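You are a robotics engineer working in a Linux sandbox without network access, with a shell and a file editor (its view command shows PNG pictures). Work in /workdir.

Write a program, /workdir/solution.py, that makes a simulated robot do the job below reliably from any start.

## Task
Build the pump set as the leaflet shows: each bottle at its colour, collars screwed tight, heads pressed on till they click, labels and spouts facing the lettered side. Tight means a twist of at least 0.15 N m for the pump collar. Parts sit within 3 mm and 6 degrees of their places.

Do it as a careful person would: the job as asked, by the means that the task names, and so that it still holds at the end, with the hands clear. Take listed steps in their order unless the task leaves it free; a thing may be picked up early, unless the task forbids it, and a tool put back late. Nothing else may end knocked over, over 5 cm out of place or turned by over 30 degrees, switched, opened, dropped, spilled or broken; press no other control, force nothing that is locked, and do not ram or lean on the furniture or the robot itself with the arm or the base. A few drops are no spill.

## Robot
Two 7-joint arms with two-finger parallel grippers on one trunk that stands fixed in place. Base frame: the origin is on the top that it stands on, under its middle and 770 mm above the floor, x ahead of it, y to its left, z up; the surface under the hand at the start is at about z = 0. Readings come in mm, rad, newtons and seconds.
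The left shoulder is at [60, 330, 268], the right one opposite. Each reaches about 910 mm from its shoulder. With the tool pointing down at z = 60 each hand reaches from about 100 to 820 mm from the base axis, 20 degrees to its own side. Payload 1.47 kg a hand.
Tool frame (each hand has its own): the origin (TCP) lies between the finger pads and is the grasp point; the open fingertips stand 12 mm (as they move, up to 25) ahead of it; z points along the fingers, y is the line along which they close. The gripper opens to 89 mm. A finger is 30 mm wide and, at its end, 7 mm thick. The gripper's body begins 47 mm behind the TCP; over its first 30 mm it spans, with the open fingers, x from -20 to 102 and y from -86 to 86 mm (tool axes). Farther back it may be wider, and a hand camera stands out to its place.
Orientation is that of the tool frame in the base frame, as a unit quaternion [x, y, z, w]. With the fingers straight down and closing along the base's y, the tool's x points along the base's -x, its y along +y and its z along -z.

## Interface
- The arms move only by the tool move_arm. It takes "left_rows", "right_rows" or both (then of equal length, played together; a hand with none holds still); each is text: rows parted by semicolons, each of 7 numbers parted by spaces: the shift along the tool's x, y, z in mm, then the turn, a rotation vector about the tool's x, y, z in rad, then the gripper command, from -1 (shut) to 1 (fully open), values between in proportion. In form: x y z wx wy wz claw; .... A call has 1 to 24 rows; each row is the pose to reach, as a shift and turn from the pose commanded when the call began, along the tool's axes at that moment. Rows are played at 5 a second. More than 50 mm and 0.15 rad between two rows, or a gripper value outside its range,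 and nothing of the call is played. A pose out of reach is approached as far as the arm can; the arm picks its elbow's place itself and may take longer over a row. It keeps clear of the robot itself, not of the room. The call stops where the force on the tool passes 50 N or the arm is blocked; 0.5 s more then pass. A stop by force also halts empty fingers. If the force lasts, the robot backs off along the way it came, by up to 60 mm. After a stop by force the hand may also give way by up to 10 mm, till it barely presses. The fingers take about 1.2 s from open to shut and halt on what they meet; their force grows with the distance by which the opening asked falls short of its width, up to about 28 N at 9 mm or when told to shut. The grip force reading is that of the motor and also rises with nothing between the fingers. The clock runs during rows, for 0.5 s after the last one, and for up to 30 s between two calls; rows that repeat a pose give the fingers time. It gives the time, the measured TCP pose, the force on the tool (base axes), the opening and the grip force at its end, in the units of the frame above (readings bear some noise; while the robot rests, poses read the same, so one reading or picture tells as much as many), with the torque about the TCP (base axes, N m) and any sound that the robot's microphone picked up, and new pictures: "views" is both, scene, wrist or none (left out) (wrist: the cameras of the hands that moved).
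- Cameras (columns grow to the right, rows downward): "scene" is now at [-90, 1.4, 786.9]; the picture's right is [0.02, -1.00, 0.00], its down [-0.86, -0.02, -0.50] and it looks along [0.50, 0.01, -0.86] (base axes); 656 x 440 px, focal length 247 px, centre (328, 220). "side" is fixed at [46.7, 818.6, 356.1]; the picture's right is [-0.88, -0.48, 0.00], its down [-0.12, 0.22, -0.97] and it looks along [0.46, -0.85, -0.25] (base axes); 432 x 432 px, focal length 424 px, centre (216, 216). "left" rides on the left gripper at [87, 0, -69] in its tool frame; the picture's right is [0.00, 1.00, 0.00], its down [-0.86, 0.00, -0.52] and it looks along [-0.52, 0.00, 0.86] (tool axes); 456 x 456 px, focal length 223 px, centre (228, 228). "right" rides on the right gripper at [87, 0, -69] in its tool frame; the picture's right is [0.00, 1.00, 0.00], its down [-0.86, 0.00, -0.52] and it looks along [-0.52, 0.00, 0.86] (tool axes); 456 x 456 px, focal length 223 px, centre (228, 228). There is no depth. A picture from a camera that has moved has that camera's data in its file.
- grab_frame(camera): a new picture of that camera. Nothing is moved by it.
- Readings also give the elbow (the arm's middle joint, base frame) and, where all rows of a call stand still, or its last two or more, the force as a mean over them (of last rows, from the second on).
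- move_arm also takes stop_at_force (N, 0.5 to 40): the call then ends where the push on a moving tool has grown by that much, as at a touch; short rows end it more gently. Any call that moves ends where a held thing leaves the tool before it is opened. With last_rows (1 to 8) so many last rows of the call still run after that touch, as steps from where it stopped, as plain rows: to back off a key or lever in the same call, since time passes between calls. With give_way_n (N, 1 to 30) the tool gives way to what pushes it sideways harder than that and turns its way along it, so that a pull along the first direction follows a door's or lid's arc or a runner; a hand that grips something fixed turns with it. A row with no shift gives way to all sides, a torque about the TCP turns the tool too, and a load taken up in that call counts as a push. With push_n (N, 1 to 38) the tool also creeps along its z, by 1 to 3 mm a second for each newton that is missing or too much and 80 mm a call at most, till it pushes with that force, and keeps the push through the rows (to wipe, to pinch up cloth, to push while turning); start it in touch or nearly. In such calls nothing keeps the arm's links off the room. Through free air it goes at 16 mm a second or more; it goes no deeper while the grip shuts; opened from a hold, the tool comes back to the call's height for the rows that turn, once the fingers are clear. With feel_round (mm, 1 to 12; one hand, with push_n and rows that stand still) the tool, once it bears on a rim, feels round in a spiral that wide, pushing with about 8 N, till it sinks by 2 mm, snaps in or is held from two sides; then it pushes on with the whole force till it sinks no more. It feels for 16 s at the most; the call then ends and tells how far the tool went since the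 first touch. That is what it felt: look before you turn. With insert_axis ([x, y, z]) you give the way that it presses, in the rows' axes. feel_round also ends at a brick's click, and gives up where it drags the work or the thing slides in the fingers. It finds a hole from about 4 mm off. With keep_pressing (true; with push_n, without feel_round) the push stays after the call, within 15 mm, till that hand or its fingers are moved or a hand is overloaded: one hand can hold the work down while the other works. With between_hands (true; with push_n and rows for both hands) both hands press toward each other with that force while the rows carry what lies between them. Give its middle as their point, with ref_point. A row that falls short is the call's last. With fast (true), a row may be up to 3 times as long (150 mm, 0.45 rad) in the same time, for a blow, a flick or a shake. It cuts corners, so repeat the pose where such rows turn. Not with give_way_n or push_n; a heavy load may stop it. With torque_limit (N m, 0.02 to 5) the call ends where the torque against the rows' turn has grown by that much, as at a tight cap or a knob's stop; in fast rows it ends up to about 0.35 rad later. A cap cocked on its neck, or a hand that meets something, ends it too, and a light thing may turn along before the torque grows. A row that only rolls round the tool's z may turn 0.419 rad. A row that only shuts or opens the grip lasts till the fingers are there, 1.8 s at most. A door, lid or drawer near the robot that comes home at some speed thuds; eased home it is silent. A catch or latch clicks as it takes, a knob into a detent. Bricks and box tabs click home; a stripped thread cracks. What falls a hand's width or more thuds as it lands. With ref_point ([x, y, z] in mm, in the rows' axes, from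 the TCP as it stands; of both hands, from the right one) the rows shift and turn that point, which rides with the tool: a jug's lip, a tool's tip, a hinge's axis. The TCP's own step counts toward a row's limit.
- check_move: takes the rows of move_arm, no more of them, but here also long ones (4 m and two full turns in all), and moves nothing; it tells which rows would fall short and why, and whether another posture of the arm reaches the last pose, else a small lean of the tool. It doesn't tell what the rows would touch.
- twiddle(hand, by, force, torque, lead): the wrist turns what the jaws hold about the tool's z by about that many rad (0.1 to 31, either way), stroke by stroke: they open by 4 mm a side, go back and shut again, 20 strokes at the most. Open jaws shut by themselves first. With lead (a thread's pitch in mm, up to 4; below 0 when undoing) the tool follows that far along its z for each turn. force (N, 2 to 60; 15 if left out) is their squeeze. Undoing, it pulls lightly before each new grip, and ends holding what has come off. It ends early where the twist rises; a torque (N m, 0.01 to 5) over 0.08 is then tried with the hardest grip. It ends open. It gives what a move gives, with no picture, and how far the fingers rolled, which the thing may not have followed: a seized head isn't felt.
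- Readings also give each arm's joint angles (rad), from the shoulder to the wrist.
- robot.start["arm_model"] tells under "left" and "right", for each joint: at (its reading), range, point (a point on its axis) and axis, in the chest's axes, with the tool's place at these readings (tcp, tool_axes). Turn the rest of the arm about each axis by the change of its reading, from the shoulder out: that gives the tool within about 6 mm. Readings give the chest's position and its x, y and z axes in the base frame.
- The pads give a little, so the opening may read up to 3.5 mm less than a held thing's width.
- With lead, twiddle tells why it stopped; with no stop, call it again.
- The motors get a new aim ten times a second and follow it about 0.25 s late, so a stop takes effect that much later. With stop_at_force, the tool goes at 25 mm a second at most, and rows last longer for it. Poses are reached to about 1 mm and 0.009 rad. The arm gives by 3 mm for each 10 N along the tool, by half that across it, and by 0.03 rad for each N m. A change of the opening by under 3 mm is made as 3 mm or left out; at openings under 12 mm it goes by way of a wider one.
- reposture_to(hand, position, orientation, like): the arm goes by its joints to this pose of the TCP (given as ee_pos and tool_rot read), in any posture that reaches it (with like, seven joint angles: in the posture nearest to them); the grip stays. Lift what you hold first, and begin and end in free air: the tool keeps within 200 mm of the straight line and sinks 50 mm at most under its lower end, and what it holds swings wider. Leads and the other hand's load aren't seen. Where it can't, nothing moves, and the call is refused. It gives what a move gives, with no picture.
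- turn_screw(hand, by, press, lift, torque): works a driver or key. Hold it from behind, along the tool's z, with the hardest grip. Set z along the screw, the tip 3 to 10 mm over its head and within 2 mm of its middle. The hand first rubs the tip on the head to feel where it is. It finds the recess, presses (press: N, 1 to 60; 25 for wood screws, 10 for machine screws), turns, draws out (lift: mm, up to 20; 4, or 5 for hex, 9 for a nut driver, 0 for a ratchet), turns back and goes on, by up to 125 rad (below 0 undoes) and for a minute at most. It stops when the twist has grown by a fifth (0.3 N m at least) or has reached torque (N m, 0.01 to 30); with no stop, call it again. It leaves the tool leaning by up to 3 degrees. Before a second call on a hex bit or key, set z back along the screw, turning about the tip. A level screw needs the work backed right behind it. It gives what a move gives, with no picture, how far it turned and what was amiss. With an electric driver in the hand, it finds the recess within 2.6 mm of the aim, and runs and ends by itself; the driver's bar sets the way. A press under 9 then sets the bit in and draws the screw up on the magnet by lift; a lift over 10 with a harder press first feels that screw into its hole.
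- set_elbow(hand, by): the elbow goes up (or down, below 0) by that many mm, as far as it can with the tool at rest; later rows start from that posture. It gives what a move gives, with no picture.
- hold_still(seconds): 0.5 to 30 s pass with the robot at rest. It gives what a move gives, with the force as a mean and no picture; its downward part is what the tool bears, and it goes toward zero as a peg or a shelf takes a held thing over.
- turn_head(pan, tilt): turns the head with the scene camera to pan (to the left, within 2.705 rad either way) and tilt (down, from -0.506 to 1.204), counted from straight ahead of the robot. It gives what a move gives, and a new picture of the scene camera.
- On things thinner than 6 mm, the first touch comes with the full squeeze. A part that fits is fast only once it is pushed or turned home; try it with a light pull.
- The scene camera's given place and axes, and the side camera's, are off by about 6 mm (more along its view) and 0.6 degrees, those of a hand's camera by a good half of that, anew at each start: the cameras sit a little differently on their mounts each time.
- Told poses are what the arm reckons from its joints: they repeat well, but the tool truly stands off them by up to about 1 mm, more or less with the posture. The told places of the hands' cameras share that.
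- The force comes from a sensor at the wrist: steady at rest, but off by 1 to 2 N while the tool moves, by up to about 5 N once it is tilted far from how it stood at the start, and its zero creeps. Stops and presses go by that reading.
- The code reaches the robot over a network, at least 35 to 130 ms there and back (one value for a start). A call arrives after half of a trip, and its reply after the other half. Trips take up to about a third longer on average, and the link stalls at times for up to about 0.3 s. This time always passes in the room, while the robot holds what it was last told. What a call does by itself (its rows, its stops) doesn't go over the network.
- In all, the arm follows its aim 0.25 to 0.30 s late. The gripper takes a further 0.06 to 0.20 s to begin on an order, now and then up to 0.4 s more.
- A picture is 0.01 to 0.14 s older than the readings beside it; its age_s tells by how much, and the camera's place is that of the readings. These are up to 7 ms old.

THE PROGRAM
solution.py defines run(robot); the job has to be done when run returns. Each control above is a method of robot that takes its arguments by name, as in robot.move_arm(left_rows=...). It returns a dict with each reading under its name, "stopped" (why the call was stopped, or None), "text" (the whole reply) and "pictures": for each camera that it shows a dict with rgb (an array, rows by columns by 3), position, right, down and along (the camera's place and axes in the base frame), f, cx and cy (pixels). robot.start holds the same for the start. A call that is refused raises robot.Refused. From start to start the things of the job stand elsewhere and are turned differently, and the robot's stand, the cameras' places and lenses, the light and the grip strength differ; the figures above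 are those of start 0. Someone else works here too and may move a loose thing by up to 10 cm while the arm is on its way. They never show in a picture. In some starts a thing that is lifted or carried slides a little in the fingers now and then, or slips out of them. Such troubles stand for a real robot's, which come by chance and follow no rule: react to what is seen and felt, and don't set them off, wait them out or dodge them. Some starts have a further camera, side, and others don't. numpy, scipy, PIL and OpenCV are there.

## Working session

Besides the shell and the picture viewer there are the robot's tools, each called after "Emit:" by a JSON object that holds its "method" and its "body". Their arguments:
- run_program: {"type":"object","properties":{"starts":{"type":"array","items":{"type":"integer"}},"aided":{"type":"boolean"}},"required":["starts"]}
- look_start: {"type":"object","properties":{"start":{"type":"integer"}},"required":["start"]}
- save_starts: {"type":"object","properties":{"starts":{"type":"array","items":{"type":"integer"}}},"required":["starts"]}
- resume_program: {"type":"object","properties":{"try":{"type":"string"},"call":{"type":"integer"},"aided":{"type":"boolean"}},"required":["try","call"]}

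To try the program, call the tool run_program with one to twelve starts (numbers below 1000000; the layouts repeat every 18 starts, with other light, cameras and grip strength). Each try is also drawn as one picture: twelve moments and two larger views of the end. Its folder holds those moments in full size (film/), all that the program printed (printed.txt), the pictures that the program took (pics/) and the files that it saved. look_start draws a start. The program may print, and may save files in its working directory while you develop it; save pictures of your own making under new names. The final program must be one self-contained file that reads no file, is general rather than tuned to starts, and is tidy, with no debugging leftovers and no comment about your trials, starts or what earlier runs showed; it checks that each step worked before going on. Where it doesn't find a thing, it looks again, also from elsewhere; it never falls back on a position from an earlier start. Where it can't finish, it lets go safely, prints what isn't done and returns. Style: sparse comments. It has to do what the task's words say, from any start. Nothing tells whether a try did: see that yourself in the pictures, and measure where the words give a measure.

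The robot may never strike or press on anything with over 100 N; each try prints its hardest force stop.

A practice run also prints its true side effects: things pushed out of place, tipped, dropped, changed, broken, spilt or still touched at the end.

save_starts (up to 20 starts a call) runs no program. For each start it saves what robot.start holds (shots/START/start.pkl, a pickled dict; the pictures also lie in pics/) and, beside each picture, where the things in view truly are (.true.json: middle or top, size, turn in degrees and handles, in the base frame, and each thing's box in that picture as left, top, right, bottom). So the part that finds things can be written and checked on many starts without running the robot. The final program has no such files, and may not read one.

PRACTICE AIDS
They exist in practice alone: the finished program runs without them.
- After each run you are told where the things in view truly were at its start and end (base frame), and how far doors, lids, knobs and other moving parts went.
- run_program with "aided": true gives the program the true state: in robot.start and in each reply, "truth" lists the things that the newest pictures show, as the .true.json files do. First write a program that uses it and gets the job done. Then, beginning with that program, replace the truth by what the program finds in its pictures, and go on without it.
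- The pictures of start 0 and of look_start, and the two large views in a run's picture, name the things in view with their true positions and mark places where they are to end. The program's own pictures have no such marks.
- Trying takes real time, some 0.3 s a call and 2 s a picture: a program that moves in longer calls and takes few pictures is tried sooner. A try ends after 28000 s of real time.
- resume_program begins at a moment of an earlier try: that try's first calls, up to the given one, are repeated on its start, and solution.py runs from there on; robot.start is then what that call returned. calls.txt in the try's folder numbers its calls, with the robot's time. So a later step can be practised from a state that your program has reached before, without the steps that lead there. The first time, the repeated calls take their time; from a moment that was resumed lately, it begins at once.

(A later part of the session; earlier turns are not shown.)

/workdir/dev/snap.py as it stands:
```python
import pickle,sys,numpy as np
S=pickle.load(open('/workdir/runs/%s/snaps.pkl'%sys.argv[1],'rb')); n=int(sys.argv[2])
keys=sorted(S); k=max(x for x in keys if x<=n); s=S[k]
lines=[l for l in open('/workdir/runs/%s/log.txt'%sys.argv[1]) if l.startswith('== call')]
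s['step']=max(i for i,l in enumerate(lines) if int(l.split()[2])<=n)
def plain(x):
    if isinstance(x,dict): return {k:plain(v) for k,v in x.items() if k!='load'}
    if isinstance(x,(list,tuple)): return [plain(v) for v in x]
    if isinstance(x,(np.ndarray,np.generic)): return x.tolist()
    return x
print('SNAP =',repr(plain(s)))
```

```bash
cd /workdir; f() { echo "=== $1"; awk -v a=$2 -v b=$3 '/^  #/{t=$2; gsub(/[\[\]]/,"",t); if (t+0>0) n=t+0} n>=a && n<=b' runs/$1/log.txt | grep -v "shot\|repo\|peek\|OFF" | cut -c1-160 | sed 's/stopped in row.*/STOP/'; }; f 052_start118 972 987; f 052_start121 840 853; f 052_start122 464 476; f 050_start113 414 425; f 052_start116 598 609; f 052_start119 1000 1034
```

```text
=== 052_start118
    (sup 0.96 n 49)
 track head [ 254.7 -103.2   17.5] err [-0.3 -0.2 -1.5] yaw 179.1/179.0 tilt 0.0/0.0
  #573 [977.1] l move reach<pick<fetch<install<fit_head p[254.0, -117.4, 86.9] w37.2 F[0.1, -0.3, 0.4]  
  #574 [978.6] r hold weigh<pick<fetch<install<fit_head p[200.1, -475.2, 370.0] w88.8 F[0.3, 0.2, 0.3] {'seconds': 1} 
    (sup 0.99 n 77)
 track head [ 254.6 -103.8   17.5] err [-0.4 -0.8 -1.5] yaw 179.2/179.0 tilt 0.0/0.0
  #576 [979.8] l move take<pick<fetch<install<fit_head p[254.2, -117.5, 69.9] w37.2 F[0.2, -0.2, 0.3]  
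  #577 [981.5] l move take<pick<fetch<install<fit_head p[254.3, -118.1, 41.7] w37.2 F[0.3, -0.3, 0.4] {'stop_at_force': 6} 
  #578 [983.0] l move grip<take<pick<fetch<install<fit_h p[254.3, -118.1, 41.6] w0.0 F[0.3, -0.3, 0.4]  
  #579 [984.4] l move grip<let_go<take<pick<fetch<instal p[254.3, -118.1, 41.6] w36.8 F[0.3, -0.4, 0.5]  
  #580 [986.0] l move let_go<take<pick<fetch<install<fit p[254.1, -118.2, 86.7] w36.8 F[0.4, -0.2, 0.5]  
!! Surprise ("the head wasn't taken",) take<pick<fetch<install<fit_head
=== 052_start121
   POSTURE off [ 1.33 -0.07  0.06  2.1   0.    1.11  2.08] [-0.21 -0.01  0.21  0.    0.01 -0.01 -0.01]
    (sup 0.98 n 45)
 track head [ 130.1 -123.8   16.1] err [-0.9 -0.8 -2.9] yaw -33.1/-33.0 tilt 0.0/0.0
  #490 [843.9] l move reach<pick<fetch<install<fit_head p[137.4, -112.1, 85.1] w36.7 F[0.2, 0.0, -0.2]  
  #491 [845.5] r hold weigh<pick<fetch<install<fit_head p[199.4, -474.8, 370.0] w44.4 F[0.1, -0.5, 0.4] {'seconds': 1} 
    (sup 0.95 n 75)
 track head [ 129.2 -124.4   16.2] err [-1.8 -1.4 -2.8] yaw -33.1/-33.0 tilt 0.0/0.0
  #493 [846.6] l move take<pick<fetch<install<fit_head p[136.8, -112.3, 67.8] w36.7 F[0.5, -0.1, -0.2]  
  #494 [848.4] l move take<pick<fetch<install<fit_head p[136.5, -112.5, 39.7] w36.7 F[0.8, -0.3, -0.7] {'stop_at_force': 6} 
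  #495 [849.8] l move grip<take<pick<fetch<install<fit_h p[136.6, -112.5, 39.8] w0.0 F[0.3, -0.3, -0.1]  
  #496 [851.2] l move grip<let_go<take<pick<fetch<instal p[136.6, -112.5, 39.8] w36.7 F[0.2, -0.5, -0.3]  
  #497 [852.8] l move let_go<take<pick<fetch<install<fit p[136.8, -112.7, 85.0] w36.7 F[0.1, -0.5, -0.4]  
!! Surprise ("the head wasn't taken",) take<pick<fetch<install<fit_head
=== 052_start122
    (sup 0.67 n 81)
 track collar [ 351.4 -197.6   18.8] err [ 0.4 -1.6  0.8] yaw 1.4/70.0 tilt 0.0/0.0
  #278 [466.4] r move reach<pick<fetch<install p[351.5, -197.7, 83.2] w45.1 F[0.0, 0.6, 0.0]  
  #279 [467.9] r hold weigh<pick<fetch<install p[351.3, -197.7, 83.1] w45.1 F[0.1, 0.3, 0.0] {'seconds': 1} 
    (sup 0.88 n 139)
 track collar [ 350.6 -196.4   18.7] err [-0.4 -0.4  0.7] yaw 1.4/70.0 tilt 0.0/0.0
  #281 [469.0] r move take<pick<fetch<install p[350.8, -196.5, 66.1] w45.1 F[0.1, 0.2, -0.3]  
  #282 [470.7] r move take<pick<fetch<install p[350.6, -196.6, 37.7] w45.1 F[0.4, 0.3, 0.0] {'stop_at_force': 6} 
  #283 [472.5] r move grip<take<pick<fetch<install p[350.6, -196.6, 37.9] w0.0 F[0.5, 0.3, -0.2]  
  #284 [474.1] r move grip<let_go<take<pick<fetch<instal p[350.6, -196.6, 37.8] w45.1 F[0.5, 0.2, -0.3]  
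  #285 [475.7] r move let_go<take<pick<fetch<install p[350.9, -196.8, 83.5] w45.1 F[0.3, 0.2, -0.2]  
!! Surprise ("the collar wasn't taken",) take<pick<fetch<install
=== 050_start113
    (sup 0.75 n 73)
 track collar [ 424.9 -218.1   17.9] err [-0.1 -0.1 -0.1] yaw 2.5/58.0 tilt 0.0/0.0
  #236 [416.8] r move reach<pick<fetch<install p[402.1, -219.0, 84.6] w44.8 F[0.2, 0.2, -0.8]  
    (sup 0.78 n 136)
 track collar [ 424.3 -217.4   17.8] err [-0.7  0.6 -0.2] yaw 2.6/58.0 tilt 0.0/0.0
  #238 [418.0] r move take<pick<fetch<install p[410.5, -217.7, 69.0] w44.8 F[0.4, 0.3, -0.3]  
  #239 [419.8] r move take<pick<fetch<install p[423.7, -217.1, 44.8] w44.8 F[0.0, -0.2, 0.1] {'stop_at_force': 6} 
  #240 [421.4] r move grip<take<pick<fetch<install p[423.5, -217.1, 44.7] w0.0 F[0.1, -0.2, -0.1]  
  #241 [423.1] r move grip<let_go<take<pick<fetch<instal p[423.5, -217.2, 44.6] w45.2 F[0.1, -0.1, -0.1]  
  #242 [424.7] r move let_go<take<pick<fetch<install p[401.7, -218.4, 84.0] w45.2 F[-0.2, 0.1, -0.4]  
!! Surprise ("the collar wasn't taken",) take<pick<fetch<install
=== 052_start116
  #353 [599.1] r move take<pick<fetch<install p[411.0, -115.5, 37.7] w44.8 F[-0.4, -0.1, -0.1] {'stop_at_force': 6} 
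  #354 [600.3] r move grip<take<pick<fetch<install p[410.8, -115.5, 37.6] w33.9 F[-0.4, -0.2, 0.0]  
  #355 [601.5] r move lift<pick<fetch<install p[410.7, -115.7, 57.9] w33.9 F[-0.3, -0.1, -0.2]  
  #356 [603.1] r move rise<travel<go<insert<install p[410.3, -115.8, 230.8] w33.9 F[-0.2, -0.2, -0.5]  
    first 0.75 best 0.80 n 176 of 101
 load collar slid [-0.1  0.3 -0.6] [ 0.  -0.2  0. ] [351.8   2.7 210.9] err [-0.2  0.7 -0.1] yaw -58.9/101.0 tilt 0.2/0.0
    (sup 0.55 n 181)
 caddy [352.2   3.1  20. ] err [ 1.2  1.1 -0. ] yaw -179.8/-179.0 tilt 0.0/0.0
 on_seat pump 1 sup 0.44 n 25 off [ 0.1  0.1 -0. ] [352.1   3.   93.3] err [0.1 1.  0.3] yaw -179.8/-89.0 tilt 0.0/0.0
  #359 [608.9] r move reach<insert<install p[351.7, 3.7, 199.3] w33.9 F[-0.2, 0.0, -0.1] {'stop_at_force': 8} 
    first 0.44 best 0.79 n 175 of 96
 load collar slid [ 0.1  0.1 -0.3] [-0.1 -0.3 -0. ] [351.9   3.2 179.2] err [-0.1  0.2 -0.8] yaw -60.0/100.0 tilt 0.3/0.0
    (sup 0.41 n 203)
!! Surprise ('the caddy has moved',) track_caddy<aim<insert<install
=== 052_start119
  #565 [1003.1] l move reach<insert<install<fit_head p[387.0, 111.6, 214.7] w25.2 F[-0.2, 0.2, 0.8] {'stop_at_force': 8} 
    first 0.55 best 0.92 n 84 of 51
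 load head slid [ 0.1 -3.2 -5.2] [-2.7 -0.  -0.6] [387.4 125.3 180.3] err [ 0.4  2.3 -5.7] yaw 178.1/178.0 tilt 0.4/3.0
    (sup 0.84 n 164)
 caddy [313.1 113.5  20.1] err [ 1.1 -0.5  0.1] yaw 177.8/178.0 tilt 0.0/0.0
 on_seat collar 0 sup 0.57 n 53 off [ 0.1 -0.4  0. ] [387.  111.1 120.1] err [1.  0.1 0.1] yaw 177.8/43.0 tilt 0.0/0.0
  #567 [1004.9] l move reach<insert<install<fit_head p[387.1, 110.8, 215.1] w25.2 F[-0.2, 0.1, 0.7] {'stop_at_force': 8} 
  #568 [1006.5] r hold weigh<lower<insert<install<fit_hea p[200.1, -474.9, 370.2] w27.8 F[-0.4, 0.3, 0.2] {'seconds': 1} 
  #569 [1008.2] l move lower<insert<install<fit_head p[387.3, 110.4, 199.9] w25.2 F[-0.2, 0.2, 0.8] {'stop_at_force': 4} STOP
  #570 [1009.0] l move press<insert<install<fit_head p[387.6, 110.3, 199.9] w25.2 F[-1.0, 0.3, 4.3]  
  #571 [1009.9] l move press<insert<install<fit_head p[387.7, 110.3, 199.9] w25.2 F[-1.6, 0.5, 7.6]  
  #572 [1010.7] l move press<insert<install<fit_head p[388.5, 110.3, 200.0] w25.2 F[-2.1, 0.6, 10.9]  
  #573 [1011.5] l move press<insert<install<fit_head p[388.0, 110.1, 199.6] w24.8 F[-1.6, 0.5, 13.6]  
  #574 [1012.4] l move press<insert<install<fit_head p[388.0, 110.3, 199.3] w24.8 F[-1.6, -1.2, 16.7]  
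  #575 [1013.2] l move press<insert<install<fit_head p[388.3, 110.2, 199.1] w24.8 F[-2.0, -1.2, 18.4]  
  #576 [1014.0] l move press<insert<install<fit_head p[388.3, 110.0, 198.0] w25.2 F[-1.0, -2.2, 19.4]  
  #577 [1014.9] l move press<insert<install<fit_head p[388.1, 109.5, 196.8] w25.2 F[-0.4, -2.9, 20.7]  
  #578 [1015.8] l move press<insert<install<fit_head p[388.0, 110.5, 196.2] w24.8 F[-0.1, -3.1, 22.9]  
  #579 [1016.6] l move press<insert<install<fit_head p[388.0, 110.6, 194.4] w24.8 F[0.1, -3.3, 21.7]  
  #580 [1017.4] l move press<insert<install<fit_head p[385.0, 111.2, 186.7] w24.4 F[0.8, -1.4, 13.0]  
  #581 [1018.3] l move press<insert<install<fit_head p[384.9, 111.0, 184.2] w24.4 F[1.1, -3.9, 18.6]  
  #582 [1019.9] l move grip<let_go<insert<install<fit_hea p[384.9, 111.0, 184.2] w36.6 F[-0.4, 0.3, 0.6]  heard: thud
  #583 [1021.6] l move let_go<insert<install<fit_head p[380.6, 135.9, 211.0] w36.6 F[-0.5, 0.3, 0.2]  
    (sup 0.92 n 197)
 caddy [313.2 113.9  20.1] err [ 1.2 -0.1  0.1] yaw 177.8/178.0 tilt 0.0/0.0
 on_seat head 0 sup 0.38 n 48 off [-0.3  0.2  0.2] [398.7 118.8 160.5] err [ -45.3 -237.2  141.5] yaw 125.8/18.0 tilt 0.0/180.0
 on_seat head 0 sup 0.17 n 269 off [-0.  -1.1  6.8] [398.5 119.2 167.7] err [ -45.5 -236.8  148.7] yaw 123.5/18.0 tilt 2.9/180.0
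!! Surprise ("the head isn't in its place",) check_seat<insert<install<fit_head
```

```bash
cd /workdir; ls; cat mk.sh; wc -l src/*; grep -n "kind.drop" -r src
```

```text
dev
lg.sh
mk.sh
pics
runs
shots
solution.py
src
start0
#!/bin/sh
# mk.sh [dev "faults" [RUN CALL]]
cd /workdir
if [ "$1" = dev ]; then { cat src/*.py; echo "FAULTS = dict($2)"; [ -n "$3" ] && python3 dev/snap.py $3 $4; cat dev/wrap.py; } > solution.py; else cat src/*.py > solution.py; fi
python3 -c "import ast;ast.parse(open('solution.py').read())" && wc -l solution.py
   150 src/10_geom.py
    89 src/20_shapes.py
   213 src/30_fit.py
   207 src/40_find.py
   122 src/45_kinds.py
   369 src/50_arm.py
   234 src/60_world.py
   598 src/70_job.py
  1982 total
src/70_job.py:376:        if left() < kind.drop and (kind is not HEADS or left() < kind.drop / 2 or self.on_stem(arm, idle)):
src/70_job.py:382:            if left() < caught - 1.6 or left() < kind.drop < caught:
src/70_job.py:384:                if min(left(), caught - 7) < kind.drop:
```

```bash
cd /workdir; sed -n 1,330p src/70_job.py
```

```text
# ---------------------------------------------------------------- the job

# Where each hand looks the table over from: x, y and the bearing of its camera in degrees.
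LOOKOUTS = {"left": [(380, 90, -20), (270, 190, -140), (440, 340, 0), (330, 400, 100)],
            "right": [(320, -340, -100), (440, -280, 0), (260, -120, 140), (380, -20, 20)]}
HOPS = np.vstack([ring(1, 0, 6)[[0, 3, 1, 4, 2, 5]], ring(2, 0, 12)[np.arange(12) * 5 % 12]])
SLANT = 0.85
HEFT = 0.5  # half the weight of a bottle, in N
Way = collections.namedtuple("Way", "cost index arm posture")


def lean(tool):
    return np.pi - tilt(tool)


def offers(kind, giver, opening):
    """Costs and grasps from the top that another hand, at that pose in the part's frame, leaves room for; the best first."""
    hand, found = [(finger_pads(opening) + finger_backs(opening) + PALM + LENS, giver)], []
    for grasp in kind.grasps:
        if grasp.use is TAKE:
            room = nearest(hand, np.vstack([apply(grasp.T @ shift(z=z), hand_skin(grasp.opening)) for z in (0, -30)]), 10).min()
            if room > 2.5:
                found.append((grasp.cost + np.interp(room, (2.5, 5, 10), (3, 1, 0)), grasp))
    return sorted(found, key=lambda offer: offer[0])


class Job:
    def __init__(self, robot):
        self.robot, state = robot, dict(robot.start)
        self.arms = left, right = Arm(robot, "left", state), Arm(robot, "right", state)
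        left.other, right.other = right, left
        self.world = World()
        self.surveys, self.stale, self.begun, self.calibrated = 0, True, False, set()
        self.failed = []

    # ------------------------------------------------------------ getting there

    def ways(self, arms, paths, costs, width, but=None, load=(), count=10, lifts=(8, 45, 90), slant=SLANT, **options):
        """The paths of the tool that are free and within reach, with room for these lifts at their ends; the best first."""
        solids, X = self.world.solids(but), hand_skin(width)
        around = solids + [(FEET + TABLE, np.eye(4))]
        costs = np.array(costs, float) + [lean(path[-1]) for path in paths]
        for k, path in enumerate(paths):
            if lean(path[-1]) > slant or nearest(around, apply(path[-1], X), 2).min() < 1.0:
                costs[k] = np.inf
                continue
            passed = [shift(z=z) @ path[-1] for z in lifts] + [blend(path[0], path[-1], part) for part in (0.35, 0.7)]
            passed += [shift(z=z) @ path[0] for z in (0, 55)]
            room = nearest(around, np.vstack([apply(T, X[::2]) for T in passed]), 12).min()
            costs[k] += np.inf if room < 2 else np.interp(room, (2, 5, 10), (4, 1.5, 0))
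            costs[k] += 6 * (nearest([(FEET, np.eye(4))], apply(path[-1], X[::2]), 15).min() < 14)
        found = []
        for arm in arms:
            own = costs + [2.0 * sum(name == arm.name and gap(T, path[-1]) < 8 and norm(rotvec(inv(T) @ path[-1])) < 0.5
                                     for name, T in self.failed) for path in paths]
            own += 0.4 * (not arm.other.aside) + max(-arm.side * paths[0][-1][1, 3], 0) / 400
            order = [k for k in np.argsort(own) if own[k] < np.inf]
            if norm(paths[0][-1][:2, 3] - arm.chain.points[0, :2]) < 820:
                for first in range(0, min(len(order), 3 * count), count):
                    some = order[first:first + count]
                    extra, postures = arm.postures([paths[k] for k in some], solids, width, load, **options)
                    found += [Way(own[k] + c, k, arm, q) for k, c, q in zip(some, extra, postures) if c < np.inf]
                    if extra.min() < 2:
                        break
        return sorted(found, key=lambda way: way.cost)

    def park(self, arm):
        if not arm.aside:
            arm.travel(arm.rest, self.world.solids())

    def go(self, way):
        self.park(way.arm.other)
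        way.arm.travel(way.posture, self.world.solids())

    def peek(self, arms, target, bearing, out, up, screens=()):
        """A picture of a point past the screens, taken from about that bearing; none if no hand can get there."""
        paths, costs = [], []
        for turn, rise, more in itertools.product((0, -0.45, 0.45, -0.9, 0.9), (0, 50, 100), (0, 80) if screens else [0]):
            T = upright(target + apply(spin(bearing + turn), (out + more, 0, up + rise)), bearing + turn)
            hidden = hidden_share(screens, (T @ CAMERA)[:3, 3], target)
            if hidden < 0.5:
                paths.append([T])
                costs.append(1.5 * abs(turn) + (rise + more) / 50 + 8 * hidden)
        for arm in arms if paths else ():
            width = arm.load.grasp.width if arm.load else arm.opening
            ways = self.ways([arm], paths, costs, width, load=arm.carried, count=5, lifts=())
            for way in [way for way in ways if abs(way.posture[4]) < 2][:1]:
                with contextlib.suppress(Setback):
                    self.go(way)
                    arm.move(paths[way.index][0])
                    return [arm.look()]
        return []

    def nearest_first(self, point):
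        """The free arms, the one that is handier for a point first."""
        return sorted((arm for arm in self.arms if not arm.load), key=lambda arm: 150 * arm.aside - arm.side * point[1])

    def circle(self, arms, target, up):
        away = target - arms[0].chain.points[0]
        views = []
        for turn in (-1.6, 0, 1.6, 3.1, 2.4, -2.4):
            if len(views) < 3:
                views += self.peek(arms, target, np.arctan2(away[1], away[0]) + turn, 0, up, self.world.fixtures())
        return views

    # ------------------------------------------------------------ looking

    def survey(self):
        """Looks the table over, each time from other places, and finds what is on it."""
        world, views = self.world, []
        aside = (0, 0, 0) if not self.surveys else np.random.default_rng(self.surveys).uniform(-1, 1, 3) * (40, 40, 0.5)
        self.surveys += 1
        for arm in self.arms:
            own = []
            if not arm.load and arm.opening < OPEN:
                arm.rise()
                arm.grip(OPEN)
            for x, y, bearing in LOOKOUTS[arm.name]:
                own += self.peek([arm], np.array([x + aside[0], y + aside[1], 0]), np.radians(bearing) + aside[2], 0, 330)
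            if own:
                balance(own)
            views += own
        world.find_fixtures(views)
        for arm in self.arms:
            if arm not in self.calibrated:
                views += self.calibrate(arm, views)
        world.track_caddy(views, (10, 6, 4, 2, 0))
        world.find_parts(views, [arm.load for arm in self.arms if arm.load], self.begun)
        for kind, k in world.due() if self.begun else ():
            top = apply(world.seat(kind, k), kind.points)[:, 2].max()
            target = apply(world.caddy, (PITCH * (k - 1), 0, top - 15))
            world.search_seat(kind, k, self.circle(self.nearest_first(target) or self.arms, target, 110))
        self.stale = False

    def calibrate(self, arm, views):
        world = self.world
        away = world.caddy[:3, 3] - arm.chain.points[0]
        near = [view for turn in (-2.1, 0, 2.1)
                for view in self.peek([arm], world.caddy[:3, 3], np.arctan2(away[1], away[0]) + turn, 0, 150)]
        fit = len(near) > 1 and calibrate(near, [view for view in views if view.mount is arm.mount], world.caddy)
        if not fit or fit.support < 0.75:
            arm.mount.T = arm.mount.told.copy()
            raise Surprise("the caddy isn't where it was seen")
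        world.caddy = fit.T
        self.calibrated.add(arm)
        return near

    def examine(self, part):
        """Makes sure how a loose part lies, and which face of a bottle has the label."""
        world, kind = self.world, part.kind
        arms, screens = self.nearest_first(part.centre), world.screens(part)
        if not part.sure:
            close = self.circle(arms, part.centre, 0.5 * kind.length + 70)
            views = (close + best_views(part.views, part.centre, 0.4 * kind.length, world.fixtures()))[:5]
            fit = len(views) > 1 and identify(kind, views, part.centre, screens, world.floors(part.centre))
            if not fit or fit.support < 0.5 or not world.possible(kind, apply(fit.T, kind.middle), screens):
                world.refuted.append((kind, part.centre))
                raise Surprise("the %s isn't where it was seen" % kind.name)
            part.T, part.views, part.sure = level(kind, fit.T), close + part.views, True
        if kind in BOTTLES:
            part.T, margin = face_label(kind.tint, part.T, part.views, screens)
            for side in (1, -1, 1):
                if margin < 0.2:
                    facing = -part.T[:3, 1] if abs(part.T[2, 1]) < 0.7 else side * part.T[:3, 0]
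                    part.views = part.views + self.peek(arms, part.centre, np.arctan2(facing[1], facing[0]), 90, 110)
                    part.T, margin = face_label(kind.tint, part.T, part.views, screens)

    def check_load(self, arm):
        """Makes sure how the part sits in the fingers; returns the picture."""
        part, view = arm.load, arm.look()
        if abs(arm.width - part.grasp.width) > 5:
            self.put_down(arm)
            raise Surprise("the %s has turned in the fingers" % part.kind.name)
        part.follow_in_hand(view)
        if part.kind is HEADS and part.grasp.use is TAKE and abs(part.T[1, 2]) > 0.07:
            self.put_down(arm)
            raise Setback("the head sits crooked in the fingers")
        return view

    # ------------------------------------------------------------ fetching

    def ways_in(self, arm, kind, k, grasp, tool):
        """The ways to a part's place with the tool at that pose in the part's frame, and the part's turn for each."""
        seat, turns = self.world.seat(kind, k), [spin(a) for a in angles(12 if kind.round else 1)]
        paths = [[shift(z=kind.entry + 10) @ seat @ turn @ tool, seat @ turn @ tool] for turn in turns]
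        across = [0.5 * kind.round * abs((turn @ tool)[0, 0]) for turn in turns]
        ways = self.ways([arm], paths, across, grasp.opening, load=apply(inv(tool), kind.corners), count=6)
        return [(way, turns[way.index]) for way in ways]

    def plan(self, part, k):
        """The best way to take a part, so that one hand or the other can bring it to its place."""
        kind, screens = part.kind, self.world.screens(part)
        best, onward = (np.inf, None, None), {}
        known = ([] if self.world.roofed(part) else kind.grasps) + pinches(kind, part.T)
        for (use, opening), grasps in itertools.groupby(known, lambda grasp: (grasp.use, grasp.opening)):
            grasps = [grasp for grasp in grasps if grasp.cost < best[0] and lean(part.T @ grasp.T) < SLANT
                      and nearest([(kind.pieces, inv(grasp.T))], hand_skin(opening), 2).min() > 1]
            if not grasps:
                continue
            paths = [[part.T @ grasp.T @ grasp.back, part.T @ grasp.T] for grasp in grasps]
            costs = [grasp.cost + 2 * (not in_sight(screens, (path[0] @ CAMERA)[:3, 3], apply(part.T, [grasp.pinch]))[0])
                     for grasp, path in zip(grasps, paths)]
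            load = apply(inv(grasps[0].T), kind.corners) if use is TAKE else ()
            for way in self.ways(self.arms, paths, costs, opening, part, load, lifts=[4] if use is CLEAR else (8, 45, 90)):
                grasp, cost = grasps[way.index], way.cost
                if use is TAKE and cost + 0.3 < best[0]:
                    key = way.arm, (round(grasp.T[2, 0], 2), grasp.cost) if kind.round else way.index
                    if key not in onward:
                        onward[key] = min([w.cost for w, _ in self.ways_in(way.arm, kind, k, grasp, grasp.T)] + [np.inf])
                    cost += onward[key]
                elif use is GIVE and cost + 0.3 < best[0]:
                    cost += min([extra for extra, _ in offers(kind, grasp.T, grasp.opening)] + [np.inf])
                if cost + 0.3 < best[0]:
                    best = cost, way, grasp
        return best[1:]

    def fetch(self, kind, k):
        """Picks up a part of this kind; returns the arm that holds it."""
        parts = sorted((part for part in self.world.loose if part.kind is kind),
                       key=lambda part: (sum(gap(T, part.T) < 60 for _, T in self.failed), not part.sure, tilt(part.T) > 0.1))
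        for part in [part for part in parts if gap(part.T, self.world.seat(kind, k)) < 40] or parts:
            self.examine(part)
            way, grasp = self.plan(part, k)
            if way:
                self.failed.append((way.arm.name, part.T @ grasp.T))
                self.pick(part, way, grasp)
                self.failed.pop()
                return way.arm
        if parts and not self.drag(parts[0]):
            self.world.refuted.append((kind, parts[0].centre))
        raise Surprise("no %s is %s" % (kind.name, "within reach" if parts else "in sight"))

    def drag(self, part):
        """Draws a low part that no hand can grip toward the open, with a fingertip on its top; tells whether it could."""
        top = (*apply(part.T, (0, 0, part.kind.waist))[:2], apply(part.T, part.kind.corners)[:, 2].max())
        paths = [[pose(top, a * EZ) @ shift(-out) @ spin(-pitch, EY) @ DOWN @ shift(16, 0, -reach(0)) for out in (70, 0)]
                 for pitch in (0.5, 0.8, 0.95, 1.1) for a in angles(24)]
        costs = 3 - nearest(self.world.solids(part), np.array([path[0][:3, 3] for path in paths]), 60) / 20
        ways = self.ways(self.arms, paths, costs, 0, part, lifts=[10], slant=1.2) if top[2] < 60 else []
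        if not ways:
            return False
        arm, (start, touch) = ways[0].arm, paths[ways[0].index]
        self.go(ways[0])
        arm.grip(0)
        arm.reach(shift(z=10) @ start)
        arm.reach(shift(z=10) @ touch, step=15, stop_at_force=5)
        arm.move(shift(z=-12) @ touch, step=1.5, stop_at_force=2.5)
        arm.move(shift(z=-0.5) @ arm.aim, shift(z=-0.5) @ start @ inv(touch) @ arm.aim, step=8, stop_at_force=12)
        arm.move(shift(z=10) @ arm.aim, shift(z=20) @ start)
        return True

    def pick(self, part, way, grasp):
        arm, world = way.arm, self.world
        self.go(way)
        world.track(part, [arm.look()], (5, 3, 2, 0))
        arm.reach(part.T @ grasp.T @ grasp.back, opening=grasp.opening)
        idle = arm.weigh()
        world.track(part, [arm.look()], (4, 3, 2, 1, 0))
        self.take(arm, part.kind, grasp, part.T)
        world.loose.remove(part)
        part.origin, part.grasp, part.T, arm.load, self.begun = part.T, grasp, inv(grasp.T), part, True
        if grasp.use is CLEAR:
            arm.move(shift(z=4) @ arm.aim, shift(z=4) @ arm.aim @ grasp.back, step=10)
        elif not self.lift(arm, 20, idle):
            arm.press(14, wiggle=0.13)
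            self.let_go(arm, grasp)
            raise Surprise("a head is stuck on its stem")

    def lift(self, arm, height, idle):
        """Lifts the load and tells whether it came free. A head that takes its bottle along is set back."""
        start = arm.aim
        arm.move(shift(z=height) @ start, step=7)
        stuck = arm.load.kind is HEADS and self.world.over_caddy(start[:3, 3]) and arm.weigh() < idle - HEFT
        if stuck:
            arm.move(start, step=5, stop_at_force=6)
        return not stuck

    def take(self, arm, kind, grasp, T):
        """Feels its way to a part at that pose and grips it."""
        goal = T @ grasp.T
        arm.move(goal @ shift(z=-28), step=10)
        arm.move(goal, step=6, stop_at_force=6)
        if gap(arm.T, goal) > 3 or not grasp.holds(arm.grip(0)):
            self.let_go(arm, grasp)
            raise Surprise("the %s wasn't taken" % kind.name)

    def let_go(self, arm, grasp):
        arm.load = None
        arm.grip(grasp.opening)
        arm.move(arm.aim @ shift(z=-15), arm.aim @ grasp.back, step=12)

    def hand_over(self, giver, k):
        """Passes a part that is held by its lower end to the other hand; returns that hand."""
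        part, taker, solids = giver.load, giver.other, self.world.solids()
        kind, standoff = part.kind, shift(z=-70)
        meetings = [frame((330, 0, 320), (np.sin(swing), taker.side * np.cos(swing), rise), EX) @ spin(a)
                    @ pose(-part.grasp.pinch) for swing in (0, -0.6) for rise in (0, 0.9) for a in angles(8)]
        giving, postures = giver.postures([[M @ inv(part.T)] for M in meetings], solids, giver.width, giver.carried)
        meetings = [(giving[i], meetings[i], postures[i]) for i in np.argsort(giving)[:14] if giving[i] < np.inf]
        best = np.inf, None, None
        for cost, grasp in offers(kind, inv(part.T), part.grasp.opening)[:10] if meetings else ():
            if cost + 2 < best[0]:
                cost += min([way.cost for way, _ in self.ways_in(taker, kind, k, grasp, grasp.T)] + [np.inf])
            if cost + 2 < best[0]:
                taking, _ = taker.postures([[M @ grasp.T @ standoff, M @ grasp.T] for _, M, _ in meetings], solids, grasp.opening,
                                           beside=giver.rest)
                best = min([best] + [(cost + c + own, grasp, q) for (c, _, q), own in zip(meetings, taking)],
                           key=lambda entry: entry[0])
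        cost, grasp, posture = best
        if cost == np.inf:
            self.put_down(giver)
            raise Setback("the %s can't be passed on" % kind.name)
        self.go(Way(cost, 0, giver, posture))
        self.check_load(giver)
        goal = giver.T @ part.T @ grasp.T
        taker.grip(grasp.opening)
        costs, postures = taker.postures([[goal @ standoff, goal]], solids, grasp.opening, beside=giver.q)
        if costs[0] == np.inf:
            raise Setback("the other hand can't reach the %s" % kind.name)
        taker.travel(postures[0], solids)
        taker.reach(goal @ standoff)
        taker.move(goal @ shift(z=-28), step=10)
        taker.move(goal, step=6, stop_at_force=5)
        if gap(taker.T, goal) > 3 or not grasp.holds(taker.grip(0)):
            self.let_go(taker, grasp)
            taker.move(taker.T @ grasp.back)
            raise Setback("the %s wasn't taken over" % kind.name)
        self.let_go(giver, part.grasp)
```

```bash
cd /workdir; sed -n 330,600p src/70_job.py; cat src/45_kinds.py
```

```text
        self.let_go(giver, part.grasp)
        part.grasp, part.T, taker.load = grasp, inv(grasp.T), part
        giver.move(giver.T @ shift(z=-30))
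        return taker

    def put_down(self, arm):
        """Sets what the hand holds on a free spot of the table."""
        part, kind = arm.load, arm.load.kind
        lies = [kind.resting(turn @ pose(-kind.middle)) for turn in (np.eye(4), pose(turn=rotvec(part.origin)))]
        for spot in self.world.free_spots((330, 100 * arm.side, 0)):
            goals = [pose(spot + rise * EZ) @ spin(a) @ lie for rise in (0, 6, 12) for lie in lies for a in angles(8)]
            paths = [[shift(z=40) @ T @ inv(part.T), T @ inv(part.T)] for T in goals]
            ways = self.ways([arm], paths, np.repeat((0, 3, 6), 16), part.grasp.opening, load=arm.carried)
            if ways:
                break
        else:
            raise Setback("there is no place for the %s" % kind.name)
        self.go(ways[0])
        start, end = paths[ways[0].index]
        arm.move(start)
        arm.move(shift(z=-3) @ end, step=5, stop_at_force=3)
        self.world.loose.append(Part(kind, kind.resting(arm.T @ part.T), [], False))
        self.let_go(arm, part.grasp)

    # ------------------------------------------------------------ building

    def aim(self, kind, k, view):
        """The pose that a part is to take, on the axis of what is there already."""
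        world = self.world
        world.track_caddy([view])
        seat = world.seat(kind, k)
        if world.stacks[k]:
            under = world.stacks[k][-1]
            fit = world.on_seat(under, k, [view], slack=(0.7, 0.7, 0.2, 0.002, 0.002, 0.03))
            if fit.support > 0.5:
                seat[:2, 3] = fit.T[:2, 3]
        return seat

    def lower(self, arm, goal):
        """Lowers the load to its place; where it catches, it is lifted and tried a little aside. Tells whether it went in."""
        kind, idle = arm.load.kind, arm.weigh()

        def left():
            return arm.T[2, 3] - goal[2, 3]

        arm.move(shift(z=-2.5) @ goal, step=5, stop_at_force=4)
        if left() < kind.drop and (kind is not HEADS or left() < kind.drop / 2 or self.on_stem(arm, idle)):
            return True
        for hop in HOPS:
            caught, aside = left(), pose(kind.play * hop) @ goal
            arm.move(shift(z=2) @ arm.aim, shift(z=caught + 2) @ aside)
            arm.move(shift(z=caught - 3.6) @ aside, step=1.4, stop_at_force=3)
            if left() < caught - 1.6 or left() < kind.drop < caught:
                arm.move(shift(z=-2.5) @ aside, step=5, stop_at_force=4)
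                if min(left(), caught - 7) < kind.drop:
                    return True
        return not self.lift(arm, kind.entry + 9 - min(left(), kind.entry), idle)

    def on_stem(self, arm, idle):
        """Tells a head that is on its stem from one on the stem's rim: it yields to a light push or withstands a pull."""
        if arm.press(1, force=7) > 1:
            return True
        arm.move(shift(z=3) @ arm.aim)
        held = arm.weigh() < idle - HEFT
        arm.move(shift(z=-3) @ arm.aim, step=1.5)
        return held

    def insert(self, arm, k):
        part, world = arm.load, self.world
        kind = part.kind
        ways = self.ways_in(arm, kind, k, part.grasp, inv(part.T))
        if not ways or part.tries == 3:
            self.put_down(arm)
            raise Setback("the %s can't be brought to its place as it is held" % kind.name)
        way, turn = ways[0]
        part.tries += 1
        self.failed.append((arm.name, world.seat(kind, k) @ turn @ inv(part.T)))
        self.go(way)
        hover, clicks = shift(z=kind.entry + 9), arm.clicks
        for _ in range(4):
            goal = self.aim(kind, k, self.check_load(arm)) @ turn @ inv(part.T)
            there = gap(arm.T, hover @ goal) < 3
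            arm.reach(hover @ goal, step=30, stop_at_force=8)
            if there:
                break
        if not self.lower(arm, goal):
            raise Setback("the %s didn't go in" % kind.name)
        left = arm.T[2, 3] - goal[2, 3]
        if kind is HEADS:
            if arm.clicks == clicks:
                arm.press(left + 5)
            world.snapped[k] = arm.clicks > clicks
        elif left > 2:
            arm.move(shift(z=-left - 2.5) @ arm.aim, step=5, stop_at_force=8)
        self.let_go(arm, part.grasp)
        world.stacks[k].append(kind)
        self.check_seat(kind, k, [arm.look()])
        self.failed.pop()

    def check_seat(self, kind, k, views):
        """Makes sure that the part stayed in its place; returns its pose."""
        world = self.world
        if views:
            world.track_caddy(views)
        seat, fit = world.seat(kind, k), world.on_seat(kind, k, views)
        if fit.support < 0.5 or gap(fit.T, seat) > 3:
            views = views + self.circle(self.nearest_first(seat[:3, 3]), apply(seat, kind.middle), 100)
            fit = world.near_seat(kind, k, views)
            if fit.support < 0.3 or not world.lodged(kind, k, fit.T, 4.5):
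                world.stacks[k].pop()
                world.snapped[k] = False
                if fit.support < 0.5:
                    raise Surprise("the %s isn't in its place" % kind.name)
                world.loose.append(Part(kind, fit.T, views, True))
                raise Setback("the %s sits too high" % kind.name)
        return fit.T

    def install(self, kind, k):
        if kind not in self.world.stacks[k]:
            arm = next((arm for arm in self.arms if arm.load), None) or self.fetch(kind, k)
            if arm.load.grasp.use is CLEAR:
                self.put_down(arm)
                raise Setback("the %s lies awkwardly" % kind.name)
            self.insert(self.hand_over(arm, k) if arm.load.grasp.use is GIVE else arm, k)

    def regrip(self, kind, k, roll, askew=0.0, rises=(0, -4)):
        """Takes hold, from straight above, of a part that is in its place; returns the arm, the grasp and the part's pose."""
        world = self.world
        grasps = [grasp for grasp in kind.grasps if grasp.cost == 0]
        seat = world.seat(kind, k) @ spin(askew)
        ways = self.ways(self.nearest_first(seat[:3, 3]), [[seat @ grasp.T @ grasp.back, seat @ grasp.T] for grasp in grasps],
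                         np.zeros(len(grasps)), grasps[0].opening, (kind, k), count=16, roll=roll)
        if not ways:
            raise Setback("the %s is out of reach" % kind.name)
        arm, grasp = ways[0].arm, grasps[ways[0].index]
        self.go(ways[0])
        world.track_caddy([arm.look()])
        arm.reach(world.seat(kind, k) @ spin(askew) @ grasp.T @ grasp.back, opening=grasp.opening)
        view = arm.look()
        world.track_caddy([view])
        fit = world.on_seat(kind, k, [view], rises, (0.7, 0.7, 1, 0.001, 0.001, 0.1))
        if abs(heading(inv(seat) @ fit.T)) > 0.3:
            raise Setback("the %s isn't turned as it seemed" % kind.name)
        self.take(arm, kind, grasp, fit.T)
        return arm, grasp, fit.T

    def tighten(self, k):
        arm, grasp, _ = self.regrip(COLLARS, k, (0, 3.5))
        for _ in range(7):
            if "torque" in (arm.roll(1, 0.25, push_n=4, torque_limit=0.18) or ""):
                break
            arm.grip(grasp.opening)
            arm.roll(-1, 0.4)
            arm.grip(0)
        for _ in range(3):
            stopped = arm.call("twiddle", hand=arm.name, by=4, torque=0.25, lead=3)["stopped"] or ""
            if "torque" in stopped:
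                break
        arm.opening = arm.width
        arm.move(arm.T @ shift(z=-15), arm.T @ grasp.back, step=12)
        if "torque" not in stopped:
            raise Setback("a collar doesn't come tight")
        self.world.tight[k] = True
        fit = self.world.on_seat(COLLARS, k, [arm.look()], (0, THREAD))
        if fit.support > 0.6 and fit.T[2, 3] > self.world.seat(COLLARS, k)[2, 3] + 2.5:
            self.world.tight[k] = False
            raise Setback("a collar isn't all the way down")

    def check_labels(self):
        """Looks at the bottles from the lettered side, and sets any anew that shows no label there."""
        world = self.world
        for k, kind in enumerate(BOTTLES):
            self.install(kind, k)
        front, arms = -world.caddy[:3, 1], self.nearest_first(world.caddy[:3, 3])
        views = self.peek(arms, apply(world.caddy, (0, 0, 80)), np.arctan2(front[1], front[0]), 100, 130)
        if views:
            world.track_caddy(views)
        for k, kind in enumerate(BOTTLES):
            seat = world.seat(kind, k)
            if between(face_label(kind.tint, seat, views, world.screens((kind, k)))[0][:3, 1], seat[:3, 1]) > 1:
                world.stacks[k].pop()
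                world.loose.append(Part(kind, seat, views, True))
                raise Setback("the %s's label faces another way" % kind.name)

    def fit_head(self, k):
        """Puts a head on. One that hasn't clicked is wiggled straight, and then pressed with the shut fingers."""
        world = self.world
        self.install(HEADS, k)
        if world.snapped[k]:
            return
        seat, T = world.seat(HEADS, k), self.check_seat(HEADS, k, [])
        rise = T[2, 3] - seat[2, 3]
        arm, grasp, _ = self.regrip(HEADS, k, (-0.2, 0.2), heading(inv(seat) @ T), [rise])
        clicks = arm.clicks
        arm.press(rise + 3, wiggle=0.13)
        self.let_go(arm, grasp)
        if arm.clicks == clicks:
            top = upright(apply(seat, (0, 0, HEAD[1].points[:, 2].max() + reach(0))), heading(arm.T))
            arm.move(shift(z=25) @ top, opening=0)
            arm.move(top, step=2, stop_at_force=3)
            arm.press(rise + 3)
            arm.move(shift(z=25) @ top)
            arm.grip(40)
        if arm.clicks == clicks and gap(self.check_seat(HEADS, k, []), seat) > 2.5:
            raise Setback("a head doesn't click")
        world.snapped[k] = True

    def point_spout(self, k):
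        world = self.world
        self.fit_head(k)
        for _ in range(3):
            seat = world.seat(HEADS, k)
            arms, front = self.nearest_first(seat[:3, 3]), -seat[:3, 1]
            views = self.peek(arms, apply(seat, HEADS.middle), np.arctan2(front[1], front[0]), 0, 70)
            askew = heading(inv(seat) @ self.check_seat(HEADS, k, views))
            if abs(askew) < 0.045:
                return
            arm, grasp, T = self.regrip(HEADS, k, (0, askew), askew)
            arm.move(arm.aim @ spin(heading(inv(world.seat(HEADS, k)) @ T)))
            self.let_go(arm, grasp)
        raise Setback("a spout stays askew")

    def persist(self, step, *arguments):
        """Tries a step until it works; returns why it was given up, if it was."""
        for _ in range(14):
            try:
                if self.stale:
                    self.survey()
                return step(*arguments)
            except (Setback, self.robot.Refused, ValueError) as setback:  # ValueError: a fit with nothing to go by
                reason, self.stale = str(setback), self.stale or isinstance(setback, (Surprise, ValueError))
        return reason

    def steps(self):
        for k, kind in enumerate(BOTTLES):
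            yield "the %s in its pocket" % kind.name, self.install, kind, k
        yield "the labels to the front", self.check_labels
        for k, colour in enumerate(COLOURS):
            yield "the pump of the %s bottle" % colour, self.install, PUMPS, k
        for k, colour in enumerate(COLOURS):
            yield "the collar of the %s bottle" % colour, self.install, COLLARS, k
            yield "tightening the %s bottle's collar" % colour, self.tighten, k
        for k, colour in enumerate(COLOURS):
            yield "the head of the %s bottle" % colour, self.fit_head, k
        for k, colour in enumerate(COLOURS):
            yield "the check of the %s bottle's spout" % colour, self.point_spout, k

    def finish(self):
        for arm in self.arms:
            for _ in range(2):
                with contextlib.suppress(Setback, self.robot.Refused):
                    if arm.load:
                        self.put_down(arm)
                    self.park(arm)


def run(robot):
    job = Job(robot)
    steps = list(job.steps())
    try:
        while steps:
            reason = job.persist(*steps[0][1:])
            if reason:
                print("Gave up: %s." % reason)
                break
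            steps.pop(0)
    finally:
        job.finish()
    print("Not done: %s." % "; ".join(step[0] for step in steps) if steps else "The pump set is built.")


# ---------------------------------------------------------------- the parts

DOWN = frame((0, 0, 0), -EZ, EX)


TAKE, GIVE, CLEAR = "to put it in its place", "to pass it to the other hand", "to get it out of a tight spot"


class Grasp:
    """A pinch on a part's axis at a height, so far from the pads' middle line and tips.

    T is the tool in the part's frame, and back the step from there to where the approach begins.
    """

    def __init__(self, use, width, play, height, turn, aside, inset, cost, standoff=45):
        self.use, self.width, self.opening, self.cost = use, width, width + 2 * play, cost
        self.back = shift(z=-standoff)
        self.pinch = np.array([0, 0, height], float)
        self.T = pose(self.pinch) @ turn @ DOWN @ shift(aside, 0, inset - reach(width))

    def holds(self, width):
        """Whether the shut fingers have the part as meant. One that is only cleared may turn in them."""
        return (4 if self.use is CLEAR else self.width - 4) < width < self.width + 4


def takes(width, play, depths, azimuths):
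    """Grasps from the part's top. A pitched pad has the axis near its low corner."""
    return [Grasp(TAKE, width, play, height, spin(azimuth) @ spin(pitch, EY), (inset - 15) * 2 * pitch, inset,
                  0.5 * i + 2 * abs(pitch) + extra)
            for i, (height, inset) in enumerate(depths) for azimuth, extra in azimuths for pitch in (0, -0.25, 0.25, -0.5, 0.5)]


def gives(width, play, depths, count):
    """Grasps that leave the part's top free."""
    return [Grasp(GIVE, width, play, height, spin(azimuth) @ spin(pitch, EY), (15 - edge) * np.clip(2 * np.sin(pitch), -1, 1),
                  inset, 4 + i + 16 * max(np.cos(pitch), 0) ** 2)
            for i, (height, edge, inset) in enumerate(depths) for azimuth in angles(count)
            for pitch in np.radians([70, 80, 90, 105, 120, 140, 160, 180, 200, 220, 240, 255, 270, 280, 290])]


def ends(length):
    """Grasps on both ends of a lying part."""
    return [Grasp(CLEAR, length, 4.5, length / 2, spin(azimuth) @ spin(side * np.pi / 2, EX), 0, inset, 10 - 0.4 * inset)
            for inset in (1, -2, -4.5) for azimuth in angles(24) for side in (-1, 1)]


def pinches(kind, T):
    """Narrow grasps on a part as it lies, which lean away from something beside or above it."""
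    X, (x, y, _) = apply(T, skin(kind.pieces, 2)), apply(T, (0, 0, kind.waist))
    found, deepest = [], max(X[:, 2].min() + 2.5, X[:, 2].max() - 40)
    for azimuth, z in itertools.product(angles(24), {deepest, max(deepest, BOARD_TOP + 3)}):
        middle = pose((x, y, z), azimuth * EZ)
        along, across, _ = apply(inv(middle), X).T
        across = across[np.abs(along) < 24]
        turn, width = inv(T) @ middle @ shift(y=(across.min() + across.max()) / 2), round(np.ptp(across))
        found += [Grasp(CLEAR, width, 3, 0, turn @ shift(side * corner) @ spin(side * pitch, EY),
                        -16 * side, 0, 12 + 0.08 * width + 0.1 * corner * pitch, 45 + 80 * pitch)
                  for side in (-1, 1)
                  for pitch, corner in ((0.1, 14), (0.25, 22), (0.25, 10), (0.4, 16), (0.6, 6), (0.8, 0), (0.8, 9))]
    return sorted((grasp for grasp in found if grasp.opening < OPEN), key=lambda grasp: grasp.opening)


class Kind:
    """A sort of part: its shape, its looks, the ways it can lie (lean and roll), and how it is handled.

    level is the height of its origin once in place, entry how far above that it begins to engage,
    drop the height from which nothing more can catch it, and play how far off its axis it still goes in.
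    """

    def __init__(self, name, pieces, probes, lies, period, waist, level, entry, drop, play, grasps):
        self.name, self.pieces, self.probes, self.tint = name, pieces, probes, probes[0][0]
        self.period, self.waist, self.grasps = period, waist, grasps
        self.level, self.entry, self.drop, self.play = level, entry, drop, play
        self.points = np.vstack([piece.points for piece in pieces])
        self.middle = np.array([0, 0, (self.points[:, 2].min() + self.points[:, 2].max()) / 2])
        self.length, self.round = float(np.ptp(self.points, axis=0).max()), period < 1
        self.corners = skin(pieces, 22)
        self.rests = [self.resting(spin(lean, EX) @ spin(roll) @ pose(-self.middle)) for lean, roll in lies]

    def resting(self, T):
        return shift(z=-apply(T, self.points)[:, 2].min()) @ T

    def apart(self, A, B):
        """The angle between two poses, leaving out turns that the shape doesn't show."""
        D = inv(A) @ B
        return np.hypot(tilt(D), wrap(np.arctan2(D[1, 0] - D[0, 1], D[0, 0] + D[1, 1]), self.period))

    def turns(self, count, floors, rests=None):
        return [shift(z=z) @ spin(a) @ rest for z in floors for rest in rests or self.rests for a in angles(count)
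                if a < self.period - 0.01 or 0.1 < tilt(rest) < 3]


def bottle(colour):
    inside = np.vstack([box((-17, 17), (-17, 17), (8, 50, 76, 90)), ring(11, 104, 4)])
    outside = np.vstack([box((-31, 31), (-14, 14), (20, 90)), box((-30, 30), (-30, 30), (20, 90)), pad((-20, 20), (-9, 9), 108),
                         pad((-10, 10), (-10, 10), -9), [(0, 0, 120)] * 2])
    probes = [(colour, 1, inside), (colour, -0.8, outside), ("hole", 0.25, ring(5, 112, 4)),
              ("white", 0.3, box((-12, 12), (-12, 12), (54, 76))), ("white", -0.3, outside)]
    return Kind(colour + " bottle", BOTTLE, probes, [(0, 0), (0.22, 0), (0.22, np.pi / 4), (np.pi / 2, 0)], np.pi / 2,
                waist=46.5, level=12, entry=28, drop=20, play=2,
                grasps=takes(48, 8, [(80, 13)], [(a, 0) for a in angles(4)]) + gives(48, 8, [(30, 15, 12), (42, 15, 8)], 4))


ALL_ROUND = [(a, 0) for a in angles(16)]
BOTTLES = [bottle(colour) for colour in COLOURS]
PUMPS = Kind("pump", PUMP, [("white", 1, box([0], [0], (-80, -60, -40, -25, -15, -5, 0, 5, 15, 28))),
                            ("white", -1, box((-17, 17), [0], (-80, -55, -30, -10, 12, 30)))],
             [(1.48, 0)], 0.1, waist=-5, level=124, entry=97, drop=15, play=3,
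             grasps=takes(14.3, 8, [(12, 7.5)], ALL_ROUND) + gives(15, 6, [(-14, 6, 5)], 24))
COLLARS = Kind("collar", COLLAR, [("grey", 1, ring(12.5, 18, 10)), ("dark", 0.6, ring(3, 18, 4)),
                                  ("dark", -0.6, ring(12.5, 18, 10)), ("grey", -1, ring(25, 12, 10))],
               [(0, 0), (np.pi, 0), (np.pi / 2, 0)], 0.1, waist=10, level=116, entry=44, drop=6.5, play=0.8,
               grasps=takes(34, 5.5, [(11.5, 7), (14.5, 5)], ALL_ROUND) + gives(34, 5, [(1, 4.5, 5)], 24) + ends(20))
HEADS = Kind("head", HEAD, [("black", 1, np.vstack([lathe((4, 4), (7, 17), n=4), [(0, -17, 18.5), (0, -25, 18), (0, -33, 16)]])),
                            ("black", -1, np.vstack([ring(19, 15, 8)[[0, 1, 2, 3, 4, 5, 7]], pad((-10, 10), [-28], 17),
                                                    [(0, -19, 4), (0, 0, -7), (0, 0, 30)]]))],
             [(0, 0), (np.pi, 0)] + [(lean, s * 1.34) for lean in (1.3, 1.57) for s in (-1, 1)], 2 * np.pi,
             waist=15, level=148.8, entry=11, drop=14, play=1,
             grasps=takes(24.8, 6, [(17.5, 7.5), (18, 5)], [(s * np.pi / 2 + d, abs(d)) for s in (-1, 1) for d in (0, -0.3, 0.3)])
             + gives(17.2, 5, [(2.5, 5, 5), (3, 4, 3.2)], 36) + ends(22.8))
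```

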